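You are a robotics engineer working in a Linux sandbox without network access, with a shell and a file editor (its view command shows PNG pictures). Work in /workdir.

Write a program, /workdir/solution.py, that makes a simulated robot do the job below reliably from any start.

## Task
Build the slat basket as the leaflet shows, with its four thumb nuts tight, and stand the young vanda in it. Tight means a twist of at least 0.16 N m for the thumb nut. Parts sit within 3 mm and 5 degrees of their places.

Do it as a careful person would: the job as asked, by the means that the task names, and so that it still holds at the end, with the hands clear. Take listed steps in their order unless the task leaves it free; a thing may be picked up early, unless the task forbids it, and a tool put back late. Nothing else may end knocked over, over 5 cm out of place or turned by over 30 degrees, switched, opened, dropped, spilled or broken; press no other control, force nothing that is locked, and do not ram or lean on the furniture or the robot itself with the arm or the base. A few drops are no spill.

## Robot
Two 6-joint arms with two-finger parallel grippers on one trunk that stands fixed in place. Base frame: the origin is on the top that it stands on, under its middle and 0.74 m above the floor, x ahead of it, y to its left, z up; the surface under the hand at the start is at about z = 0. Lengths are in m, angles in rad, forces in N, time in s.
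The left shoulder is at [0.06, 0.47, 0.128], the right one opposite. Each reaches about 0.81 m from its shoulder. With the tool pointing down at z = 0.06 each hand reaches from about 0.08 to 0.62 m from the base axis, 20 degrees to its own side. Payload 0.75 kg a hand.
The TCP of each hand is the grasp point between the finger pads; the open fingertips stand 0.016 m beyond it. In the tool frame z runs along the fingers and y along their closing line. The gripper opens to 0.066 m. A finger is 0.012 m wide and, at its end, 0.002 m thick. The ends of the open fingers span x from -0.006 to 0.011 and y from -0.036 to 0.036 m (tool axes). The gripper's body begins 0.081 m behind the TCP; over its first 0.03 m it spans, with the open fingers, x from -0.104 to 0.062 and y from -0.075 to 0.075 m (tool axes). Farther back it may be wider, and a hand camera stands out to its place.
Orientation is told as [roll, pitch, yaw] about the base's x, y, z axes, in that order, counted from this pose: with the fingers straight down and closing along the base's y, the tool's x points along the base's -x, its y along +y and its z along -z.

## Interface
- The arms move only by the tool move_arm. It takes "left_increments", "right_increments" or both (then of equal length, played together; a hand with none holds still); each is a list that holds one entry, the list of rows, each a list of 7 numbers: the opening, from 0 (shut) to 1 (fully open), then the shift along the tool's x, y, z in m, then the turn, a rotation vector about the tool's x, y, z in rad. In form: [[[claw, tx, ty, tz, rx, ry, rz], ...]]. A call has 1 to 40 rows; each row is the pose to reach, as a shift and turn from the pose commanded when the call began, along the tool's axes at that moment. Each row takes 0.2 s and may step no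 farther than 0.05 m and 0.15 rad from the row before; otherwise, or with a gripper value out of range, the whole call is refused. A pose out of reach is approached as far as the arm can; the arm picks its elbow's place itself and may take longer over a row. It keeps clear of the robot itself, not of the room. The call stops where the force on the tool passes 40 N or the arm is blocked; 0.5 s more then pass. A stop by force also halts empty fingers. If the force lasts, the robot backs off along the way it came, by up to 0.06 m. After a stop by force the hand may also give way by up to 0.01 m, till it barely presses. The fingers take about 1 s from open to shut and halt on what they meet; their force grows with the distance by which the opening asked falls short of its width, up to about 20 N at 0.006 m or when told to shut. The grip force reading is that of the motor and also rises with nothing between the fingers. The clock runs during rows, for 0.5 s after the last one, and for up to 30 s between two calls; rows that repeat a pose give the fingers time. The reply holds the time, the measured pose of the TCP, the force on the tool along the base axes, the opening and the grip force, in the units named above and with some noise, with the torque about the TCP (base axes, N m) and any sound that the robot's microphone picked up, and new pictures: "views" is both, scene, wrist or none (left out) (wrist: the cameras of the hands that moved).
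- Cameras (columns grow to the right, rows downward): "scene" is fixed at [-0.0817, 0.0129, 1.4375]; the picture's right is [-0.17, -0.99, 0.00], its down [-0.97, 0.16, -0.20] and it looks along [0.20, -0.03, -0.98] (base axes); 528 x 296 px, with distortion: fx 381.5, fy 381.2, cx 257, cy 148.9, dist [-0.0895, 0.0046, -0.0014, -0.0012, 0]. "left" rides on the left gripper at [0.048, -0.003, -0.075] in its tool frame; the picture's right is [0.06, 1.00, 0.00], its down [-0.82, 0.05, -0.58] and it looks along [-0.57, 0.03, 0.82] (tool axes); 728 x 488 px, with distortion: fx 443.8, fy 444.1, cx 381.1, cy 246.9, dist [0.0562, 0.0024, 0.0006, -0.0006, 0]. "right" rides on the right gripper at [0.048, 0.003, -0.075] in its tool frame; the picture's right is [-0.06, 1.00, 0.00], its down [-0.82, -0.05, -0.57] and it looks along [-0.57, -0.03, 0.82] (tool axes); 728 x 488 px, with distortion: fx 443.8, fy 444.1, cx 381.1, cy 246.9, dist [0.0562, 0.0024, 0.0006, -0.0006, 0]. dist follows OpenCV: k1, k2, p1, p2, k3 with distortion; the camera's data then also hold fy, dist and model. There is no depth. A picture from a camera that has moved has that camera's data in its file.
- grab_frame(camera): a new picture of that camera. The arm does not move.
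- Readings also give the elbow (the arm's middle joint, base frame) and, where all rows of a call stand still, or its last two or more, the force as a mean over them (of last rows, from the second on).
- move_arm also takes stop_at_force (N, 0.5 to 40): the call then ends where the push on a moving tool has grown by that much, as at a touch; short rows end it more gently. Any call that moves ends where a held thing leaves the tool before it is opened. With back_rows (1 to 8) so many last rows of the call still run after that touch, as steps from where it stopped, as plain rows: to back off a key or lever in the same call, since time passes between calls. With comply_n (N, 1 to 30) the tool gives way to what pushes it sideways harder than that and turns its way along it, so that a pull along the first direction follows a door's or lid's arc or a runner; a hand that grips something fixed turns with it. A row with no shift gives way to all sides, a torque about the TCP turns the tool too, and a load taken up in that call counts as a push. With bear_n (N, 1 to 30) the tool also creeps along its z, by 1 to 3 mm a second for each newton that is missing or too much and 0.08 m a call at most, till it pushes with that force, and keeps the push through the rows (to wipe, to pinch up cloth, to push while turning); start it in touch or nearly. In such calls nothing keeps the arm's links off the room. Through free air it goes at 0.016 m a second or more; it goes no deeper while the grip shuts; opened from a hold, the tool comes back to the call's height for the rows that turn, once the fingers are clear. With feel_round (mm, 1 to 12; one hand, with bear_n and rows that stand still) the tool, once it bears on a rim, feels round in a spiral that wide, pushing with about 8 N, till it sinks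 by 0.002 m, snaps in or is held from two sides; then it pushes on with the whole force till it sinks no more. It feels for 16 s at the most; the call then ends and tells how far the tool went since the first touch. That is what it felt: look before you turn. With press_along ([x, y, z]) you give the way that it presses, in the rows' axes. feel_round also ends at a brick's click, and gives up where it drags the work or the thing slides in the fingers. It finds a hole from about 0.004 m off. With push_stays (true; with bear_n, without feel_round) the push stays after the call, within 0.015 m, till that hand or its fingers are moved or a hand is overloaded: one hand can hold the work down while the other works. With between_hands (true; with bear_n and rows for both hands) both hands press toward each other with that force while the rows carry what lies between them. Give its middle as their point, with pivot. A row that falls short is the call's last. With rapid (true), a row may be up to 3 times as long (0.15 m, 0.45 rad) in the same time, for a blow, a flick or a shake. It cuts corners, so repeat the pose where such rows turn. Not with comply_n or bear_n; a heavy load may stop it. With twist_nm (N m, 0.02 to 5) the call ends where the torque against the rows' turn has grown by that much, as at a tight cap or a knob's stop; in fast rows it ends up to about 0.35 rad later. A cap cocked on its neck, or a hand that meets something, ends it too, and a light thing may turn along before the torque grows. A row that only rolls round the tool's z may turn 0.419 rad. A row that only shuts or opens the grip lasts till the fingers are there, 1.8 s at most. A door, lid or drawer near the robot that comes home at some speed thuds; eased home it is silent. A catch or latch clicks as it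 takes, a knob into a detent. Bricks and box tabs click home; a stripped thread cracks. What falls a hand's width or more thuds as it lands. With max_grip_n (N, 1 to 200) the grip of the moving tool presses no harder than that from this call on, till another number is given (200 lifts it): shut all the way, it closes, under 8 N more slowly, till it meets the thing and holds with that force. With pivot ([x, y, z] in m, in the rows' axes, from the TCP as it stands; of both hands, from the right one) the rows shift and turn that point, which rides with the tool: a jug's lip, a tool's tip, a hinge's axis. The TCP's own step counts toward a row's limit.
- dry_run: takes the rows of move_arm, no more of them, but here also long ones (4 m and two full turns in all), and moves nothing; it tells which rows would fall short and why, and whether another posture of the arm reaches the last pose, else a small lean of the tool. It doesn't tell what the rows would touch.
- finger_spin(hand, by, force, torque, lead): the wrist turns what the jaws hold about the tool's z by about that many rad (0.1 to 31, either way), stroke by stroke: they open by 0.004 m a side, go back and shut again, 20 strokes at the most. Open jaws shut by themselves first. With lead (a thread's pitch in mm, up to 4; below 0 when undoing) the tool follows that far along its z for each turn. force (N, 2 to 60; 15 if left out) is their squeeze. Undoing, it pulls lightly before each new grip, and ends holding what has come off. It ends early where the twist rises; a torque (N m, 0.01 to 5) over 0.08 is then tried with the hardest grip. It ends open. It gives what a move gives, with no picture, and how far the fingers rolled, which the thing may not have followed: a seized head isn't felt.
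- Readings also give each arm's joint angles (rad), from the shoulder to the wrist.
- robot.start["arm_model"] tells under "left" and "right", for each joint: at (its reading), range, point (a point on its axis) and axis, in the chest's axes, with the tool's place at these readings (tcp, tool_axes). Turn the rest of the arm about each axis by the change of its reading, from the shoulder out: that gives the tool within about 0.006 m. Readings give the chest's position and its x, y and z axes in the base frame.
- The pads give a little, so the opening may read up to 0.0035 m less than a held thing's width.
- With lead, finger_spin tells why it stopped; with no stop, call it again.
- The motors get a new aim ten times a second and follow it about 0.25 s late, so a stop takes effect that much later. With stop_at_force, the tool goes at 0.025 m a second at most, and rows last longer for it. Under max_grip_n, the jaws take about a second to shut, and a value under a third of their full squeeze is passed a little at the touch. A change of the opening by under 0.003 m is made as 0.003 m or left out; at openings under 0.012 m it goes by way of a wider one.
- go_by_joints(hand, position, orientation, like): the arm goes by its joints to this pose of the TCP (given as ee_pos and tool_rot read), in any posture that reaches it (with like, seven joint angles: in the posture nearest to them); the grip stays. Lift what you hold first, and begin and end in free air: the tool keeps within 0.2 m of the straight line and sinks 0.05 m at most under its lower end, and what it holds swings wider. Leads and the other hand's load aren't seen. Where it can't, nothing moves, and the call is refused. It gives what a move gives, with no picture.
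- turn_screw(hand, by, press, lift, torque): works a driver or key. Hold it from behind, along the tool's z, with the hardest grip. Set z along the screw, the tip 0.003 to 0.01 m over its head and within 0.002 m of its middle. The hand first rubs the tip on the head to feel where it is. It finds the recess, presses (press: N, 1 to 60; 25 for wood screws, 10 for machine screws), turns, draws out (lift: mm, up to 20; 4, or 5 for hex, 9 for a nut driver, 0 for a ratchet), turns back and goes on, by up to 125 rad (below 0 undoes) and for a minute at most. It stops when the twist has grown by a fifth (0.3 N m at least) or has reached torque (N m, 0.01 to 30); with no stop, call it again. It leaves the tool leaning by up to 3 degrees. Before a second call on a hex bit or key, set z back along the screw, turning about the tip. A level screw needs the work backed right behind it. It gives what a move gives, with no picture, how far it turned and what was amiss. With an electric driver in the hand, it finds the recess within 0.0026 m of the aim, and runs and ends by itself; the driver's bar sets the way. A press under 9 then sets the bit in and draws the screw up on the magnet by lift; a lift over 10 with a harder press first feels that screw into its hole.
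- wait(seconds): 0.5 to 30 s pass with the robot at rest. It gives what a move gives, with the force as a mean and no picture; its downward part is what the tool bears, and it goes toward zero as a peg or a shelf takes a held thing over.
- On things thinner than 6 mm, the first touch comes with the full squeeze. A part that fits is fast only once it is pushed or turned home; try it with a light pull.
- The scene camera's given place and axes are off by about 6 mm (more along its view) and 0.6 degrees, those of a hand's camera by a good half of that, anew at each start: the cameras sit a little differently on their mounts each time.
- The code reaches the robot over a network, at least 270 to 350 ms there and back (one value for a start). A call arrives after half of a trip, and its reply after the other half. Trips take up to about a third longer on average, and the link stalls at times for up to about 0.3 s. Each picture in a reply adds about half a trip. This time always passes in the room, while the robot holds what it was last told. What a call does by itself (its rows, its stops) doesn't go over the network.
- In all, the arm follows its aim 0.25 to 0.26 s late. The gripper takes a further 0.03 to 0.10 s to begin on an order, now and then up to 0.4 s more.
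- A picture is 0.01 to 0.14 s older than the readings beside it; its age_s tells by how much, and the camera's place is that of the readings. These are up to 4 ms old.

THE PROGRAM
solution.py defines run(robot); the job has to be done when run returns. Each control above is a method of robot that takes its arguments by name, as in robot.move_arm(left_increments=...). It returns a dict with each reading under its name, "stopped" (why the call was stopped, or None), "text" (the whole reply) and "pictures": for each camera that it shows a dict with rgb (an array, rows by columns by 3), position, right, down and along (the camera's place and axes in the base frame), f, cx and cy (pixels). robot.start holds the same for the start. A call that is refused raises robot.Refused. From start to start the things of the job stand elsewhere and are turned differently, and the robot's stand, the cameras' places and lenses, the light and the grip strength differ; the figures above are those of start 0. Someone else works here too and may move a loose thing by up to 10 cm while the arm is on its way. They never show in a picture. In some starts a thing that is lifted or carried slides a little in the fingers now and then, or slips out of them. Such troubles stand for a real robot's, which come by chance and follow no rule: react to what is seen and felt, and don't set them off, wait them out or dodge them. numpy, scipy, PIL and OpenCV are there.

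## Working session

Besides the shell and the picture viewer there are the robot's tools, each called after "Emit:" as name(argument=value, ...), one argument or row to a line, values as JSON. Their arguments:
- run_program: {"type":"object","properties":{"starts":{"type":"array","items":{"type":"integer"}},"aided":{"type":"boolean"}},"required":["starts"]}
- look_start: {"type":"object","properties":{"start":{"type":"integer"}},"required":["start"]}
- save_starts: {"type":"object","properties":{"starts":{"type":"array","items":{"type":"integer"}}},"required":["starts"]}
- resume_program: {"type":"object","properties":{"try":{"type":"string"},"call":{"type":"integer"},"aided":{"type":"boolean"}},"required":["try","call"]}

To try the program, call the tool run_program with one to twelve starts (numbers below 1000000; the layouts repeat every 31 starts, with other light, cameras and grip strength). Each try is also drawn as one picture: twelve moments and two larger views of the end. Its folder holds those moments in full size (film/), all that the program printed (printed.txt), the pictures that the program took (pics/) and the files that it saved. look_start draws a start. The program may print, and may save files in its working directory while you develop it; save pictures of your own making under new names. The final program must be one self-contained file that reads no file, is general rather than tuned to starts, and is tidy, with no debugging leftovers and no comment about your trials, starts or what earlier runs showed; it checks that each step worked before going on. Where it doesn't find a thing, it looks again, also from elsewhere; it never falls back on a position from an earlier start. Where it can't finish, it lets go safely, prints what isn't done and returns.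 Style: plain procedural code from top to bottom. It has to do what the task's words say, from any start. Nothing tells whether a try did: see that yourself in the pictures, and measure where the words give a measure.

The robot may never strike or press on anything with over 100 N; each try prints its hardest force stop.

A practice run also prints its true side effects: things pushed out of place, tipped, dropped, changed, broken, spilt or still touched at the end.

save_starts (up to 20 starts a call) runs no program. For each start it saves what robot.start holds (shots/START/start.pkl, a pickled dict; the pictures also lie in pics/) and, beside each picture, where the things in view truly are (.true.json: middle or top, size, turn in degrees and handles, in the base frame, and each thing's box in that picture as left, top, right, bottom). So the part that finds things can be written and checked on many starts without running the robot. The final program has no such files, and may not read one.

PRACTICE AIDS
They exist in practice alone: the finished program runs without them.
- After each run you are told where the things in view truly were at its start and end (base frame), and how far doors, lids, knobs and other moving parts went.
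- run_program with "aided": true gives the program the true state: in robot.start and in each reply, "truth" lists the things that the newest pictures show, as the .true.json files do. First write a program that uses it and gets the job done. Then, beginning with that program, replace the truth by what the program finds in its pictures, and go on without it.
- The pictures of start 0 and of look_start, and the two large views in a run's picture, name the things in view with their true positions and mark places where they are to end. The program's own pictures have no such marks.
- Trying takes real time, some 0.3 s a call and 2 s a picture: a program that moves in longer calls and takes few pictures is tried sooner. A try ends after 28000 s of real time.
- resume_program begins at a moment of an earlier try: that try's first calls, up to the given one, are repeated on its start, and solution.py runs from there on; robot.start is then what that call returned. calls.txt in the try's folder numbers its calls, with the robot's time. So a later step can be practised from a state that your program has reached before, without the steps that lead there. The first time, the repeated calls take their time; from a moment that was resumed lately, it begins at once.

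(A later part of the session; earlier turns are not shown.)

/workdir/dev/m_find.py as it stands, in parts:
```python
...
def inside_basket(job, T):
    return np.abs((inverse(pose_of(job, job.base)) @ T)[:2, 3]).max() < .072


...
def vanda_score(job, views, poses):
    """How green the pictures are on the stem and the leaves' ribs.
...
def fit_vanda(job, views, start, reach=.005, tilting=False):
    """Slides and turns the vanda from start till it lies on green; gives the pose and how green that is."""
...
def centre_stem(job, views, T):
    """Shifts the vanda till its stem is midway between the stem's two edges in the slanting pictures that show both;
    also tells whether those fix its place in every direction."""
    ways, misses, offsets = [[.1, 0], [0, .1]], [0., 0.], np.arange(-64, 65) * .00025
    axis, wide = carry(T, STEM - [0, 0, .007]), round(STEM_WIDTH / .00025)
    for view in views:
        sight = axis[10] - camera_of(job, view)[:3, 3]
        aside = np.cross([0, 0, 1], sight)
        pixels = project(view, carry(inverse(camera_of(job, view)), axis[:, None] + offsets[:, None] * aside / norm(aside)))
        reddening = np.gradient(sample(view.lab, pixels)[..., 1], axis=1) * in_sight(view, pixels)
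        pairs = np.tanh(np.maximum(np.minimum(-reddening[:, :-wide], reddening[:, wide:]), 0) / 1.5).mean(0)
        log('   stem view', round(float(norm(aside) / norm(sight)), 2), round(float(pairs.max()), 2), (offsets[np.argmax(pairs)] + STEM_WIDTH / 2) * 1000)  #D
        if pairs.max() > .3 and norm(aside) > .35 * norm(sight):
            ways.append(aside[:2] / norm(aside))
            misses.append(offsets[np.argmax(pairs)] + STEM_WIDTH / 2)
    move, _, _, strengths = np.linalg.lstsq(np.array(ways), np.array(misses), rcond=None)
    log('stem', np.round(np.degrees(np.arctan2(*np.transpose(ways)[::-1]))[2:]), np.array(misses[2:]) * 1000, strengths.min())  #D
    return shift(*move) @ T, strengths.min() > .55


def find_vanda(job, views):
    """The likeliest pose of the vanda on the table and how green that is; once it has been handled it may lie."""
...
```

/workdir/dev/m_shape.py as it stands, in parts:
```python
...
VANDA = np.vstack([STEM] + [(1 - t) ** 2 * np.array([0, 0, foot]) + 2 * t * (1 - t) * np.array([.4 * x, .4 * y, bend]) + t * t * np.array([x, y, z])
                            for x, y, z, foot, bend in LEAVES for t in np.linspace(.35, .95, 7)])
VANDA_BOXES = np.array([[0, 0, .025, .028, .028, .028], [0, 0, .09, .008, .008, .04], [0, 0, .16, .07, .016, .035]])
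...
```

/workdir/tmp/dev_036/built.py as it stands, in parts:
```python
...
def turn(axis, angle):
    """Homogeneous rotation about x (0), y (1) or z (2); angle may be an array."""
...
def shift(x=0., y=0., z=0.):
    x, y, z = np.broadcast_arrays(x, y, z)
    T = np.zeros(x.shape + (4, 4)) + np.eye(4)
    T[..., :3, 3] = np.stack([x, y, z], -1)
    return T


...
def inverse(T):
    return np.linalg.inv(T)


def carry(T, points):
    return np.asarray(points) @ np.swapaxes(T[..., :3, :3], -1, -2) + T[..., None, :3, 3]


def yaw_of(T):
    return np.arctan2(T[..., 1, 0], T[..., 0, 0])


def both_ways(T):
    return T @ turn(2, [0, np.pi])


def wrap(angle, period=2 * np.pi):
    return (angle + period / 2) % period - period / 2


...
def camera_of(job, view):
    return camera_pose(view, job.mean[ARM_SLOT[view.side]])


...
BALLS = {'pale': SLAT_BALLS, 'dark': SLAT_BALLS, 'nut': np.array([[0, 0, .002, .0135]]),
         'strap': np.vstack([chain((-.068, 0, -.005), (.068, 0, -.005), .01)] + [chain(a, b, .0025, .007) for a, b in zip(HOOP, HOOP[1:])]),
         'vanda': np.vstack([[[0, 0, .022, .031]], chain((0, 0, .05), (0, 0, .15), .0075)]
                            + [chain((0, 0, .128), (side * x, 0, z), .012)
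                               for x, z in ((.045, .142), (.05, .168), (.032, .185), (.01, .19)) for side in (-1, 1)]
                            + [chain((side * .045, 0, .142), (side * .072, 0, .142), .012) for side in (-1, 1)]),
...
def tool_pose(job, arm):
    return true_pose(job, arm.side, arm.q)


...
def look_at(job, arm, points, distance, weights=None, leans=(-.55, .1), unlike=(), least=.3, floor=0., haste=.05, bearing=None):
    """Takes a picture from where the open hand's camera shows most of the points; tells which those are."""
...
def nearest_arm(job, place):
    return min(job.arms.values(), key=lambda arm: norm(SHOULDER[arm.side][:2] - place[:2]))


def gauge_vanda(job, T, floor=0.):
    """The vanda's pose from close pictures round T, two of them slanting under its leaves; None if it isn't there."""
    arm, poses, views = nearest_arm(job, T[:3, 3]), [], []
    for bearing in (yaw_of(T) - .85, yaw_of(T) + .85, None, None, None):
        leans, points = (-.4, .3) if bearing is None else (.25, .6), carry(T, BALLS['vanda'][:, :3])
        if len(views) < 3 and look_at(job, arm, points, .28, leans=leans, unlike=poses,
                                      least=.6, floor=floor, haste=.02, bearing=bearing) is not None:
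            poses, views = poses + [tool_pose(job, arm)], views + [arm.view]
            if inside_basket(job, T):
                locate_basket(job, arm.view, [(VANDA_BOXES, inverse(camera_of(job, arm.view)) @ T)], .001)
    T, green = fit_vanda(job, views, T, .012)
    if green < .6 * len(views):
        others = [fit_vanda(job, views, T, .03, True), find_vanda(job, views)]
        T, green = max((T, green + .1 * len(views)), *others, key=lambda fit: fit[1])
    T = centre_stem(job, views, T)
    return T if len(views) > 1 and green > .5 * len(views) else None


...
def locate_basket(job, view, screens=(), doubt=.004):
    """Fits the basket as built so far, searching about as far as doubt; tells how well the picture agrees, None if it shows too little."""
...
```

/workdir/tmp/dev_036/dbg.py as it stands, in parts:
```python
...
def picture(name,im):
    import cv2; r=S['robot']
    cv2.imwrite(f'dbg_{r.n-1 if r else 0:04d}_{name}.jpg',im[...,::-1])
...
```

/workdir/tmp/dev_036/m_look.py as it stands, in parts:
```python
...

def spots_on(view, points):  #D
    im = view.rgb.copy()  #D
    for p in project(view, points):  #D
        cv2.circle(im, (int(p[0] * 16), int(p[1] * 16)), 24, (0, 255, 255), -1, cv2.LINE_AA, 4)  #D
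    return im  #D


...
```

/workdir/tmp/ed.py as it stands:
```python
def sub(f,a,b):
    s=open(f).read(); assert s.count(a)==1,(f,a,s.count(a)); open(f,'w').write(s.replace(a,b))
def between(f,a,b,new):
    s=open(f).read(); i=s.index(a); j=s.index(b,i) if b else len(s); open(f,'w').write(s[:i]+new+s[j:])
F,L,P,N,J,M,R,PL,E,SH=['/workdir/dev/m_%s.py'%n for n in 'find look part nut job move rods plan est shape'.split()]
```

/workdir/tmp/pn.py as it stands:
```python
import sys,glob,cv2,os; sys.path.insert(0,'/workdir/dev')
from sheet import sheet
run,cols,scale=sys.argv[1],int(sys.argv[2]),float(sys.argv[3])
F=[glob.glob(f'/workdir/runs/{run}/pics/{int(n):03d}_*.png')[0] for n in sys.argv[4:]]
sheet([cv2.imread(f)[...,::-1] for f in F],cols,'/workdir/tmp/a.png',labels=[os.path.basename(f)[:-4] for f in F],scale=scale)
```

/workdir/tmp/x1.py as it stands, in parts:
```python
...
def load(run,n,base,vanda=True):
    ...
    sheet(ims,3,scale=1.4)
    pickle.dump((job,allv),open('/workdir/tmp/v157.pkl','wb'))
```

```bash
cd /workdir; cat > tmp/e1.py <<'E'
import sys; sys.path.insert(0,'/workdir/tmp')
from ed import *
sub(F,"aside = np.cross([0, 0, 1], sight)\n        pixels","aside = np.cross(T[:3, 2], sight)\n        pixels")
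between(L,"def gauge_vanda","def spots_on",'''def vanda_look(job, arm, T, bearing, floor, poses, views):
    """Adds a close picture of the vanda at T; with a bearing, one that slants under its leaves."""
    leans, points = (-.4, .3) if bearing is None else (.25, .6), carry(T, BALLS['vanda'][:, :3])
    if look_at(job, arm, points, .28, leans=leans, unlike=poses, least=.6, floor=floor, haste=.02, bearing=bearing) is not None:
        poses.append(tool_pose(job, arm))
        views.append(arm.view)
        if inside_basket(job, T):
            locate_basket(job, arm.view, [(VANDA_BOXES, inverse(camera_of(job, arm.view)) @ T)], .001)


def gauge_vanda(job, T, floor=0.):
    """The vanda's pose from close pictures round T, None if it isn't there; in the basket, more are taken till they fix its stem."""
    arm, poses, views = nearest_arm(job, T[:3, 3]), [], []
    for bearing in (yaw_of(T) - .85, yaw_of(T) + .85, None, None, None):
        if len(views) < 3:
            vanda_look(job, arm, T, bearing, floor, poses, views)
    T, green = fit_vanda(job, views, T, .012)
    if green < .6 * len(views):
        others = [fit_vanda(job, views, T, .03, True), find_vanda(job, views)]
        T, green = max((T, green + .1 * len(views)), *others, key=lambda fit: fit[1])
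    log('gauge vanda', len(views), green, T[:3, 3] * 1000, np.degrees(yaw_of(T)), T[:3, 2] * 100)  #D
    if len(views) < 2 or green <= .5 * len(views):
        return None
    T, sure = centre_stem(job, views, T)
    for side in (1.1, -1.1, .7, -.7, np.pi / 2):
        if not sure and inside_basket(job, T):
            vanda_look(job, arm, T, yaw_of(T) + side, floor, poses, views)
            T, sure = centre_stem(job, views, T)
    for k, view in enumerate(views):  #D
        picture(f'vanda{k}', spots_on(view, carry(inverse(camera_of(job, view)) @ T, VANDA)))  #D
    return T


''')
E
python3 tmp/e1.py
cat > tmp/x4.py <<'E'
import sys; sys.path.insert(0,'/workdir/tmp')
from x1 import *
m_find.log=lambda *a: None
for s,job,V,true in pickle.load(open('/workdir/tmp/vset.pkl','rb')):
    V=[v for v in V if v.support>.6]
    T,g=fit_vanda(job,V,shift(z=.028)@turn(2,yaw_of(true)),.012); T2,sure=centre_stem(job,V,T)
    a=np.radians(np.arange(-12,12.1,.25))
    out=[]
    for W in both_ways(T2):
        sc=vanda_score(job,V,W@turn(2,a)); w=np.exp((sc-sc.max())/.05)
        out.append((round(sc.max(),2),np.degrees(wrap(yaw_of(W)+a[np.argmax(sc)]-yaw_of(true),np.pi)).round(1),np.degrees(wrap(yaw_of(W)+a@w/w.sum()-yaw_of(true),np.pi)).round(1)))
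    print(s,'fine',((T2-true)[:2,3]*1000).round(1),sure,'yaw',np.degrees(wrap(yaw_of(T)-yaw_of(true),np.pi)).round(1),'true',np.degrees(wrap(yaw_of(true),np.pi)).round(1),out)
E
python3 tmp/x4.py
```

```text
155 fine [-0.5 -0.6] True yaw 1.3 true -1.0 [(np.float64(1.59), np.float64(1.5), np.float64(1.4)), (np.float64(0.59), np.float64(13.3), np.float64(9.8))]
156 fine [ 0.3 -0.6] True yaw 2.3 true -1.0 [(np.float64(1.9), np.float64(1.6), np.float64(2.1)), (np.float64(1.25), np.float64(-8.2), np.float64(-7.2))]
157 fine [0.5 0.2] True yaw 2.0 true -1.5 [(np.float64(1.96), np.float64(1.7), np.float64(1.5)), (np.float64(1.25), np.float64(-7.5), np.float64(-6.4))]
158 fine [-0.5  0.1] True yaw 0.9 true -0.5 [(np.float64(1.92), np.float64(0.9), np.float64(0.9)), (np.float64(1.08), np.float64(12.9), np.float64(9.4))]
163 fine [-0.2  0. ] True yaw 1.1 true 0.0 [(np.float64(1.62), np.float64(1.3), np.float64(1.2)), (np.float64(0.57), np.float64(13.1), np.float64(10.5))]
164 fine [ 0.2 -0.5] False yaw 0.9 true -1.0 [(np.float64(1.86), np.float64(0.9), np.float64(1.0)), (np.float64(1.01), np.float64(5.2), np.float64(1.6))]
165 fine [-0.  -0.7] True yaw 0.2 true 1.0 [(np.float64(1.82), np.float64(0.2), np.float64(0.3)), (np.float64(0.96), np.float64(3.2), np.float64(3.9))]
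166 fine [-0.1 -0.4] True yaw 0.8 true -1.0 [(np.float64(1.87), np.float64(0.3), np.float64(0.5)), (np.float64(1.2), np.float64(-8.4), np.float64(-2.5))]
167 fine [0.9 0.1] False yaw -0.1 true -1.0 [(np.float64(1.69), np.float64(-0.4), np.float64(-0.2)), (np.float64(1.12), np.float64(-3.9), np.float64(-4.1))]
168 fine [-0.2  1.1] True yaw 1.8 true 0.0 [(np.float64(1.75), np.float64(2.3), np.float64(2.6)), (np.float64(0.9), np.float64(13.8), np.float64(9.6))]
176 fine [ 0.7 -0.3] True yaw 2.5 true -1.0 [(np.float64(1.85), np.float64(2.2), np.float64(2.5)), (np.float64(1.32), np.float64(-5.8), np.float64(-5.3))]
```

```bash
cd /workdir; sed -n 1,75p dev/m_shape.py; grep -n "BALLS\[" dev/*.py | grep -v built | head -20
```

```text
from m_edge import *

# ---------------------------------------------------------------- the kit

PITCH = .06            # half the distance between two rods
SLAT_TALL, STRAP_TALL, NUT_TALL, ROD_TOP, FLOOR_TOP = .014, .0025, .012, .111, .028
HOOP = np.array([[-28, 0, 2.5], [-18.2, 0, 50], [-11.5, 0, 57.5], [11.5, 0, 57.5], [18.2, 0, 50], [28, 0, 2.5]]) / 1000
CORNERS = np.array([[-1, -1], [-1, 1], [1, -1], [1, 1]]) * PITCH

SLAT = (joined([box_shape((0, 0, .0073), (.075, .008, .0067))]
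               + [ring_shape((x, 0, z), r, 16) for x in (-PITCH, PITCH) for z, r in ((.0127, .003), (SLAT_TALL, .0043))])[0],
        np.array([[0, 0, .0066, .075, .008, .0062]]))
STRAP = joined([box_shape((0, 0, .0015), (.075, .008, .001))] + [ring_shape((x, 0, .0024), .0032, 16) for x in (-PITCH, PITCH)]
               + [rod_shape(HOOP[k], HOOP[k + 1], .0018) for k in (0, 2, 4)]
               + [(np.zeros((0, 13)), np.array([[0, 0, .056, .017, .0018, .003]]))])
NUT = (joined([ring_shape((0, 0, NUT_TALL), .0113, 48), ring_shape((0, 0, NUT_TALL), .0025, 16)])[0], np.array([[0, 0, .0058, .0085, .0085, .0058]]))
BASE = joined([box_shape((0, y, .0073), (.07475, .00787, .0065)) for y in (-PITCH, PITCH)]
              + [box_shape((x, 0, .021), (.00787, .07475, .0064)) for x in (-.029, 0, .029)]
              + [part for x, y in CORNERS for part in (rod_shape((x, y, .016), (x, y, .095), .00218),
                                                       rod_shape((x, y, .097), (x, y, .11), .00236),
                                                       ring_shape((x, y, ROD_TOP), .00145, 8))])
# A leaf: its tip, then the heights of its foot and of its bend.
LEAVES = np.array([[78, 5, 139, 108, 149], [-70, -9, 147, 115, 156], [62, -5, 154, 122, 159], [-54, 1, 163, 128, 168],
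                   [45, 4, 168, 135, 170], [-36, 0, 181, 142, 180], [27, 2, 187, 148, 184], [-19, 1, 196, 152, 189]]) / 1000
STEM, STEM_WIDTH = np.linspace([0, 0, .06], [0, 0, .11], 20), .0135
VANDA = np.vstack([STEM] + [(1 - t) ** 2 * np.array([0, 0, foot]) + 2 * t * (1 - t) * np.array([.4 * x, .4 * y, bend]) + t * t * np.array([x, y, z])
                            for x, y, z, foot, bend in LEAVES for t in np.linspace(.35, .95, 7)])
VANDA_BOXES = np.array([[0, 0, .025, .028, .028, .028], [0, 0, .09, .008, .008, .04], [0, 0, .16, .07, .016, .035]])
SHAPES = {'pale': SLAT, 'dark': SLAT, 'strap': STRAP, 'nut': NUT, 'base': BASE}
WHOLE_NUT = (joined([part for low, high, r in ((0, .003, .0072), (.003, NUT_TALL, .0113))
                     for part in (ring_shape((0, 0, low), r, 28, -1, 1), rod_shape((0, 0, low), (0, 0, high), r))] + [ring_shape((0, 0, NUT_TALL), .0113, 36, 1, 1)])[0],
             np.array([[0, 0, .0075, .0085, .0085, .0044], [0, 0, .002, .0054, .0054, .002]]))
NUT_DISC = .0075       # the height of the middle of a nut's knurled disc
BORES = [joined([ring_shape((0, 0, rim), .0113, 32), ring_shape((0, 0, NUT_TALL), bore, 32)]) for rim, bore in ((NUT_TALL, .0025), (.009, .0037))]
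STRAY_SHAPES = {**SHAPES, 'nut': WHOLE_NUT}

# ---------------------------------------------------------------- the hand as its camera sees it

MOUNT = {'left': twist_pose([.04784, -.00279, -.07441, -.4904, -.462, 1.4594]),
         'right': twist_pose([.04786, .00298, -.07361, -.4693, -.4985, 1.5744])}
FINGER_OUTLINE = {-1: np.array([[17.46, 22.26, -30], [8.65, -.03, 16.75], [-1.38, -.35, 15.81], [-18.28, 4.42, -30]]) / 1000,
                  1: np.array([[17.16, 23.29, -30], [8.41, .46, 17.13], [-1.47, 0, 15.84], [-18.48, 4.83, -30]]) / 1000}
KNUCKLE = np.array([[30.5, 3, -50], [30.5, 32, -50], [-25, 32, -50], [-25, 5, -50]]) / 1000


def on_finger(points, sign, width):
    return (points + [0, width / 2, 0]) * [1, sign, 1]


def finger_shape(width):
    rows = []
    for sign, outline in FINGER_OUTLINE.items():
        points = on_finger(outline, sign, width)
        rows += [line_rows(a + .08 * (b - a), b - .08 * (b - a), step=.001) for a, b in zip(points, points[1:])]
    return np.vstack(rows), np.zeros((0, 6))


def finger_mask(view, mount, width):
    mask = np.zeros(view.masked.shape, np.uint8)
    for sign, outline in FINGER_OUTLINE.items():
        wedge = np.vstack([outline, outline[[0, 3]] + .4 * (outline[[0, 3]] - outline[[1, 2]])])
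        for corners in (wedge, KNUCKLE):
            points = np.vstack([np.linspace(a, b, 8) for a, b in zip(corners, np.roll(corners, 1, 0))])
            pixels = project(view, carry(inverse(mount), on_finger(points, sign, width)))
            cv2.fillConvexPoly(mask, cv2.convexHull(pixels.round().astype(np.int32)), 1)
    return cv2.dilate(mask, np.ones((9, 9), np.uint8)) > 0
dev/lab.py:25:    arm=nearest_arm(job,T[:3,3]); look_at(job,arm,carry(T,BALLS['nut'][:,:3]),.2); picture(tag,arm.view.rgb); log(tag,T[:2,3]*1000,truth(job,T[:2,3],.05))
dev/m_look.py:148:    leans, points = (-.4, .3) if bearing is None else (.25, .6), carry(T, BALLS['vanda'][:, :3])
dev/m_nut.py:18:    others, own = room_balls(job, [job.base]), BALLS['base'][::2]
dev/m_plan.py:86:    balls = [FIXTURES, job.leaflet_balls] + [moved_balls(BALLS[thing.kind], pose_of(job, thing)) for thing in things]
dev/m_plan.py:88:        balls += [moved_balls(BALLS[kind], pose_of(job, job.base) @ seat) for kind, seat in job.placed]
```

```bash
cd /workdir; cat dev/m_plan.py | sed -n 1,260p
```

```text
from m_est import *

# ---------------------------------------------------------------- keeping clear: the hand as solids, the room as balls

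TRAVEL_GAP, ABOVE_ALL, ROOM_HALF_WIDTH, SHELF_DEPTH = .02, .215, .69, .36
LEAFLET_HALF_WIDTH, LEAFLET_TALL, LEAFLET_LEAN = .213, .32, .42


def frustum(z0, first, z1, second):
    """Outward planes and corners of the solid between two rectangles (x from, x to, y from, y to), z0 > z1."""
    planes = [[0, 0, 1, -z0], [0, 0, -1, z1]]
    for k in range(4):
        slope = (second[k] - first[k]) / (z1 - z0)
        planes.append(np.array([k < 2, k >= 2, -slope, slope * z0 - first[k]]) * (-1, 1)[k % 2] / np.hypot(1, slope))
    return np.array(planes), np.array([[r[i], r[j], z] for z, r in ((z0, first), (z1, second)) for i in (0, 1) for j in (2, 3)])


def block(x0, x1, y0, y1, z0, z1):
    return frustum(z1, (x0, x1, y0, y1), z0, (x0, x1, y0, y1))


def moved_solid(solid, T):
    return solid[0] @ inverse(T), carry(T, solid[1])


HAND_BODY = [block(-.021, .024, -.078, .078, -.102, -.073), block(.042, .065, -.012, .012, -.095, -.072), block(.02, .045, -.008, .008, -.092, -.08),
             block(-.112, -.035, -.028, .028, -.145, -.096), block(-.038, .038, -.038, .038, -.235, -.09)]
FINGER = [frustum(.0165, (-.003, .01, 0, .003), -.045, (-.027, .031, .002, .029)), block(-.027, .031, .002, .029, -.074, -.045)]
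SOLIDS = {'pale': [block(-.075, .075, -.008, .008, 0, SLAT_TALL)], 'nut': [block(-.011, .011, -.011, .011, 0, NUT_TALL)],
          'strap': [block(-.075, .075, -.008, .008, 0, STRAP_TALL), block(-.027, .027, -.002, .002, 0, .061)],
          'vanda': [block(-.027, .027, -.027, .027, 0, .05), block(-.083, .083, -.016, .016, .115, .2)]}
SOLIDS['dark'] = SOLIDS['pale']


def hand_solids(opening, load=None):
    fingers = [moved_solid(part, np.diag([1., sign, 1, 1]) @ shift(y=opening / 2)) for part in FINGER for sign in (-1, 1)]
    return HAND_BODY + fingers + ([moved_solid(part, load.pose) for part in SOLIDS[load.kind]] if load else [])


def chain(a, b, radius, step=None):
    count = int(norm(np.subtract(b, a)) / (step or radius)) + 2
    return np.c_[np.linspace(a, b, count), np.full(count, radius)]


def moved_balls(balls, T):
    return np.c_[carry(T, balls[:, :3]), balls[:, 3]]


SLAT_BALLS = chain((-.067, 0, .0055), (.067, 0, .0055), .009)
BALLS = {'pale': SLAT_BALLS, 'dark': SLAT_BALLS, 'nut': np.array([[0, 0, .002, .0135]]),
         'strap': np.vstack([chain((-.068, 0, -.005), (.068, 0, -.005), .01)] + [chain(a, b, .0025, .007) for a, b in zip(HOOP, HOOP[1:])]),
         'vanda': np.vstack([[[0, 0, .022, .031]], chain((0, 0, .05), (0, 0, .15), .0075)]
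                            + [chain((0, 0, .128), (side * x, 0, z), .012) for x, z in ((.045, .142), (.05, .168), (.032, .185), (.01, .19)) for side in (-1, 1)]
                            + [chain((side * .045, 0, .142), (side * .072, 0, .142), .012) for side in (-1, 1)]),
         'base': np.vstack([moved_balls(SLAT_BALLS, shift(y=y)) for y in (-PITCH, PITCH)]
                           + [moved_balls(SLAT_BALLS, flat_pose(x, 0, np.pi / 2, SLAT_TALL)) for x in (-.029, 0, .029)]
                           + [chain((x, y, .016), (x, y, ROD_TOP - .0025), .0025, .007) for x, y in CORNERS])}
FIXTURES = np.vstack([[[0, 0, .02, .055], [-.005, 0, .07, .042]], chain((-.02, 0, .1), (-.05, 0, .7), .028)]
                     + [np.array([[0, 0, -.2, .232], [0, 0, .04, .066], [0, 0, .12, .06], [-.1, 0, 0, .06]]) + [*at[:2], 0, 0] for at in SHOULDER.values()])


def leaflet_balls(T):
    edge = LEAFLET_HALF_WIDTH - .018
    rows = [chain((0, -edge, up), (0, edge, up), .02, .022) for up in np.linspace(.005, LEAFLET_TALL - .015, 15)]
    foot = [chain((.03, y, -.01), (.16, y, -.01), .02) for y in (-edge, edge)]
    return moved_balls(np.vstack([moved_balls(np.vstack(rows), turn(1, LEAFLET_LEAN) @ shift(x=.018)), *foot]), T)


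def true_frames(job, side, q):
    return arm_frames(side, q + joint_errors(side, q, job.mean[ARM_SLOT[side]]))


def arm_balls(job, arm):
    shoulder, elbow, wrist, tcp = true_frames(job, arm.side, arm.q)
    hand = [chain((0, 0, 0), (0, 0, -.06), .035), chain((0, -.045, -.105), (0, .045, -.105), .04), chain((.04, 0, -.095), (-.075, 0, -.125), .04), chain((0, 0, -.14), (0, 0, -.2), .055)]
    return np.vstack([chain(shoulder[:3, 3], elbow[:3, 3], .055), chain(elbow[:3, 3], wrist[:3, 3], .05), moved_balls(np.vstack(hand), tcp)])


def other_arm(job, arm):
    return job.arms[SIDES[arm.side == 'left']]


def room_balls(job, skip=()):
    """Balls that fill everything standing on the table."""
    things = [thing for thing in job.things if not among(thing, skip)]
    balls = [FIXTURES, job.leaflet_balls] + [moved_balls(BALLS[thing.kind], pose_of(job, thing)) for thing in things]
    if among(job.base, things):
        balls += [moved_balls(BALLS[kind], pose_of(job, job.base) @ seat) for kind, seat in job.placed]
    return np.vstack(balls)


def gap_to_segment(a, b, balls):
    way, offset = (b - a)[:, None], balls[:, :3] - a[:, None]
    along = np.clip((offset * way).sum(-1) / (way * way).sum(-1), 0, 1)
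    return (norm(offset - along[..., None] * way) - balls[:, 3]).min(1, initial=1.)


def clearance(job, side, q, solids, balls, floor=0.):
    """For each row of joints, the least distance of the hand's solids and the arm from the balls, the table and the walls."""
    if np.size(q) > 6 * 200:
        return np.concatenate([clearance(job, side, q[k:k + 200], solids, balls, floor) for k in range(0, len(q), 200)])
    shoulder, elbow, wrist, tcp = true_frames(job, side, np.atleast_2d(q))
    planes, corners = np.array([solid[0] for solid in solids], np.float32), carry(tcp, np.vstack([solid[1] for solid in solids]))
    low, high = corners.min((0, 1)) - .04, corners.max((0, 1)) + .04
    near = balls[((balls[:, :3] + balls[:, 3:] > low) & (balls[:, :3] - balls[:, 3:] < high)).all(1)]
    local = carry(inverse(tcp), near[:, :3]).astype(np.float32)
    beyond = [np.maximum(*[local @ planes[:, j, :3].T + planes[:, j, 3] for j in (k, k + 1)]) for k in (0, 2, 4)]
    depth = np.sqrt(sum(np.maximum(b, 0) ** 2 for b in beyond)) + np.minimum(np.max(beyond, 0), 0)
    tall = balls[(balls[:, 2] + balls[:, 3] > .07) & (norm(balls[:, :2] - SHOULDER[side][:2]) > .01)]
    room = carry(inverse(job.room), corners)
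    return np.min([(depth - near[:, 3:]).min((1, 2), initial=.04), corners[..., 2].min(1) - floor,
                   ROOM_HALF_WIDTH - np.abs(room[..., 1]).max(1), SHELF_DEPTH - room[..., 0].max(1),
                   gap_to_segment(shoulder[:, :3, 3], elbow[:, :3, 3], tall) - .06, gap_to_segment(elbow[:, :3, 3], wrist[:, :3, 3], tall) - .04], 0)


def dense_path(path, step=.012):
    rows = [path[:1]]
    for a, b in zip(path, path[1:]):
        rows.append(np.linspace(a, b, int(np.abs(b - a) @ [.45, .45, .3, .2, .2, .1] / step) + 2)[1:])
    return np.vstack(rows)


def keeps_clear(job, trip, path):
    """Whether a joint path keeps the travel gap, less only near the trip's ends."""
    q = dense_path(np.vstack(path))
    if own_room(q).min() < trip.own_room:
        return False
    need = np.minimum(TRAVEL_GAP, (trip.gaps + .15 * norm(forward(trip.side, q)[:, None, :3, 3] - trip.tips)).min(1))
    return all((clearance(job, trip.side, q[k::4], trip.solids, trip.balls, trip.floor) >= need[k::4]).all() for k in range(min(4, len(q))))


def way_out(job, trip, q):
    """Joints from which the hand can come straight down, or in along its fingers, to q."""
    T = forward(trip.side, q)
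    outs = solve_joints(trip.side, np.array([pose for d in (.11, .07, .04) for pose in (shift(z=d) @ T, T @ shift(z=-d))]))
    return next((out for out in [*outs, q - [0, .15, 0, 0, 0, 0]] if joint_room(out) > .03 and keeps_clear(job, trip, [q, out])), q)


def route(job, arm, goal, floor=0.):
    """Joint waypoints to the goal; None where there is no way."""
    ends = np.array([arm.q, goal])
    trip = Record(side=arm.side, solids=hand_solids(max(arm.opening, arm.width), arm.load), floor=floor, tips=forward(arm.side, ends)[:, :3, 3],
                  balls=np.vstack([room_balls(job), arm_balls(job, other_arm(job, arm))]))
    trip.gaps = clearance(job, arm.side, ends, trip.solids, trip.balls, floor) - .0015
    trip.own_room = min(.025, own_room(ends).min() - .002)
    for count in (150, 500) if np.isfinite(goal).all() else ():
        first, last = ends if count < 500 else [way_out(job, trip, q) for q in ends]
        lifts = job.dice.normal([0, -.3, 0, 0, 0, 0], [.15, .25, .3, .1, .1, .2], (count, 2, 6))
        lifts *= np.linspace(.15, 1.4, count)[:, None, None]
        lifts[..., 4] -= lifts[..., 1] + lifts[..., 2]
        vias = first + np.sort(np.clip(job.dice.uniform(-.3, 1.3, (count, 2, 1)), 0, 1), 1) * (last - first) + lifts
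        for via in [vias[0, :0]] + [via[k % 3 == 1:2 - (k % 3 == 2)] for k, via in enumerate(vias) if joint_room(via).min() > .03]:
            if keeps_clear(job, trip, [first, via, last]):
                return np.vstack([first, via, last, goal])
    return None


def blocked_sight(job, eye, points, skip=()):
    """Which points lie behind something tall."""
    balls = room_balls(job, skip)
    return gap_to_segment(np.broadcast_to(eye, points.shape), points, balls[balls[:, 2] + balls[:, 3] > .04]) < .004
```

```bash
cd /workdir; python3 - <<'E'
import sys; sys.path.insert(0,'/workdir/tmp')
from ed import *
sub(SH,"[[78, 5, 139, 108, 149], [-70, -9, 147, 115, 156], [62, -5, 154, 122, 159], [-54, 1, 163, 128, 168],\n                   [45, 4, 168, 135, 170], [-36, 0, 181, 142, 180], [27, 2, 187, 148, 184], [-19, 1, 196, 152, 189]]",
"[[78, 7, 139, 108, 149], [-70, -10, 147, 115, 156], [62, -4, 154, 122, 159], [-54, 0, 163, 128, 168],\n                   [45, 5, 168, 135, 170], [-36, -1, 181, 142, 180], [27, 3, 187, 148, 184], [-19, 1, 196, 152, 189]]")
E
python3 tmp/x4.py | cut -c1-60; ls runs/036_start159/pics | tail -130 | tr '\n' ' '; python3 tmp/pn.py 036_start159 3 0.7 478 479 480 481 563 635 636 637 639; cat dev/lab.py | head -70; cat tmp/labsol.py
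```

```text
155 fine [-0.5 -0.6] True yaw 0.2 true -1.0 [(np.float64(1.5
156 fine [ 0.3 -0.4] True yaw 1.2 true -1.0 [(np.float64(1.9
157 fine [0.5 0.3] True yaw 0.7 true -1.5 [(np.float64(1.98)
158 fine [-0.7  0. ] True yaw -0.1 true -0.5 [(np.float64(1.
163 fine [-0.3  0.1] True yaw -0.1 true 0.0 [(np.float64(1.6
164 fine [ 0.2 -0.4] False yaw -0.2 true -1.0 [(np.float64(1
165 fine [-0.1 -0.7] True yaw -1.1 true 1.0 [(np.float64(1.8
166 fine [-0.1 -0.4] True yaw -0.3 true -1.0 [(np.float64(1.
167 fine [0.7 0.1] False yaw -1.6 true -1.0 [(np.float64(1.6
168 fine [-0.3  0.8] True yaw 0.6 true 0.0 [(np.float64(1.74
176 fine [ 0.7 -0.1] True yaw 1.4 true -1.0 [(np.float64(1.8
467_left.json 467_left.png 468_left.json 468_left.png 473_left.json 473_left.png 474_left.json 474_left.png 478_left.json 478_left.png 479_left.json 479_left.png 480_left.json 480_left.png 481_left.json 481_left.png 483_left.json 483_left.png 488_left.json 488_left.png 490_left.json 490_left.png 497_left.json 497_left.png 502_left.json 502_left.png 504_left.json 504_left.png 515_left.json 515_left.png 522_left.json 522_left.png 525_left.json 525_left.png 528_left.json 528_left.png 530_left.json 530_left.png 532_left.json 532_left.png 535_left.json 535_left.png 539_left.json 539_left.png 541_left.json 541_left.png 543_left.json 543_left.png 547_left.json 547_left.png 551_left.json 551_left.png 563_left.json 563_left.png 566_left.json 566_left.png 571_left.json 571_left.png 572_left.json 572_left.png 578_left.json 578_left.png 583_left.json 583_left.png 584_left.json 584_left.png 587_left.json 587_left.png 594_left.json 594_left.png 597_left.json 597_left.png 599_left.json 599_left.png 602_left.json 602_left.png 605_left.json 605_left.png 607_left.json 607_left.png 610_left.json 610_left.png 612_left.json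 612_left.png 615_left.json 615_left.png 619_left.json 619_left.png 621_left.json 621_left.png 625_left.json 625_left.png 635_left.json 635_left.png 636_left.json 636_left.png 637_left.json 637_left.png 639_left.json 639_left.png 640_left.json 640_left.png 641_left.json 641_left.png 642_left.json 642_left.png 644_left.json 644_left.png 645_left.json 645_left.png 646_left.json 646_left.png 647_left.json 647_left.png 648_left.json 648_left.png 650_right.json 650_right.png 652_right.json 652_right.png 653_right.json 653_right.png 654_right.json 654_right.png 655_right.json 655_right.png 657_left.json 657_left.png 658_left.json 658_left.png from m_job import *
import dbg,exp,m_nut,m_move,m_part,m_job,rec
from rec import Rec
def truth(job,place,r=.1):
    T=job.robot.last.get('truth') or []
    return [(np.array(t['centre'])*1000,t['yaw'],t['tilt']) for t in T if 'nut' in t['name'] and norm(np.array(t['centre'][:2])-place)<r]
real=m_part.moving_grips
def backwards(job,thing):
    if thing.kind!='nut': return real(job,thing)
    T=pose_of(job,thing)
    tilt,depth,rest=(0,.0035,-1.42) if T[2,2]>.6 else (-np.pi/2,.0035,-np.pi+.2)
    grips=hand_pose(0.,0.,NUT_DISC,0.,tilt-np.array([.7,.62,.54]))@shift(-.0035,0,depth-FINGERTIP)
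    sway=((T@turns_of('nut'))[:,None]@grips)[...,2,1]
    return grips,40*sway**2,tilted_nut(rest)
def tip(job,nut):
    m_part.moving_grips=backwards
    for _ in range(5):
        plan=plan_move(job,[nut],last_seat(nut),job)
        if not plan or toppled(job,nut) or np.isfinite(strain(job,plan.arm,plan.spot@shift(z=.005)@tilted_nut(0.)@plan.grip[None],(0,HOVER),.036))[0]: break
    m_part.moving_grips=real
    if not plan or not take(job,plan):
        log('TIP FAILED',bool(plan)); [put_aside(job,a) for a in job.arms.values()]; return None
    put_down(job,plan.arm,plan.spot); drop_thing(job,job.things[-1]); return plan.spot
def peek(job,T,tag):
    arm=nearest_arm(job,T[:3,3]); look_at(job,arm,carry(T,BALLS['nut'][:,:3]),.2); picture(tag,arm.view.rgb); log(tag,T[:2,3]*1000,truth(job,T[:2,3],.05))
def run(robot):
    rec.LIMIT[0]=1100
    robot=Rec(robot); dbg.S['robot']=robot
    job=begin(robot)
    if not meet_base(job): log('NO BASE'); return
    survey(job); checkpoint(job,'p0')
    for trial in range(2):
        nuts=sorted([t for t in job.things if t.kind=='nut'],key=lambda t:-t.seen)
        others=lambda: [t for t in job.things if t.kind=='nut' and not among(t,nuts)]
        for nut in nuts:
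            spot=tip(job,nut)
            if spot is not None: break
        else: break
        if trial==0:
            spot=tip(job,add_thing(job,'nut',spot@tilted_nut(-np.pi/2),stray=True))
            if spot is None: continue
        peek(job,spot,'TOPPLED'); job.last_place['nut']=spot[:2,3]
        for k in range(6):
            if 'nut' in missing(job): search(job,'nut')
            if not others(): continue
            t=others()[0]; log('NUT NOW',pose_of(job,t)[:3,2:].T*1000,t.stray)
            if not toppled(job,t) and k>0 and t.seen>1 and job.righted: break
            job.righted=toppled(job,t)
            move_part(job,[t],last_seat(t),job)
            for arm in job.arms.values(): put_aside(job,arm)
        if others(): peek(job,pose_of(job,others()[0]),'RIGHTED')
    for arm in job.arms.values(): put_aside(job,arm); park(job,arm)
import sys,traceback; sys.path.insert(0,'/workdir/dev')
import dbg,lab
def run(robot):
    try: lab.run(robot)
    except Exception:
        dbg.log(traceback.format_exc()); print('EXC',traceback.format_exc()[-200:])
```

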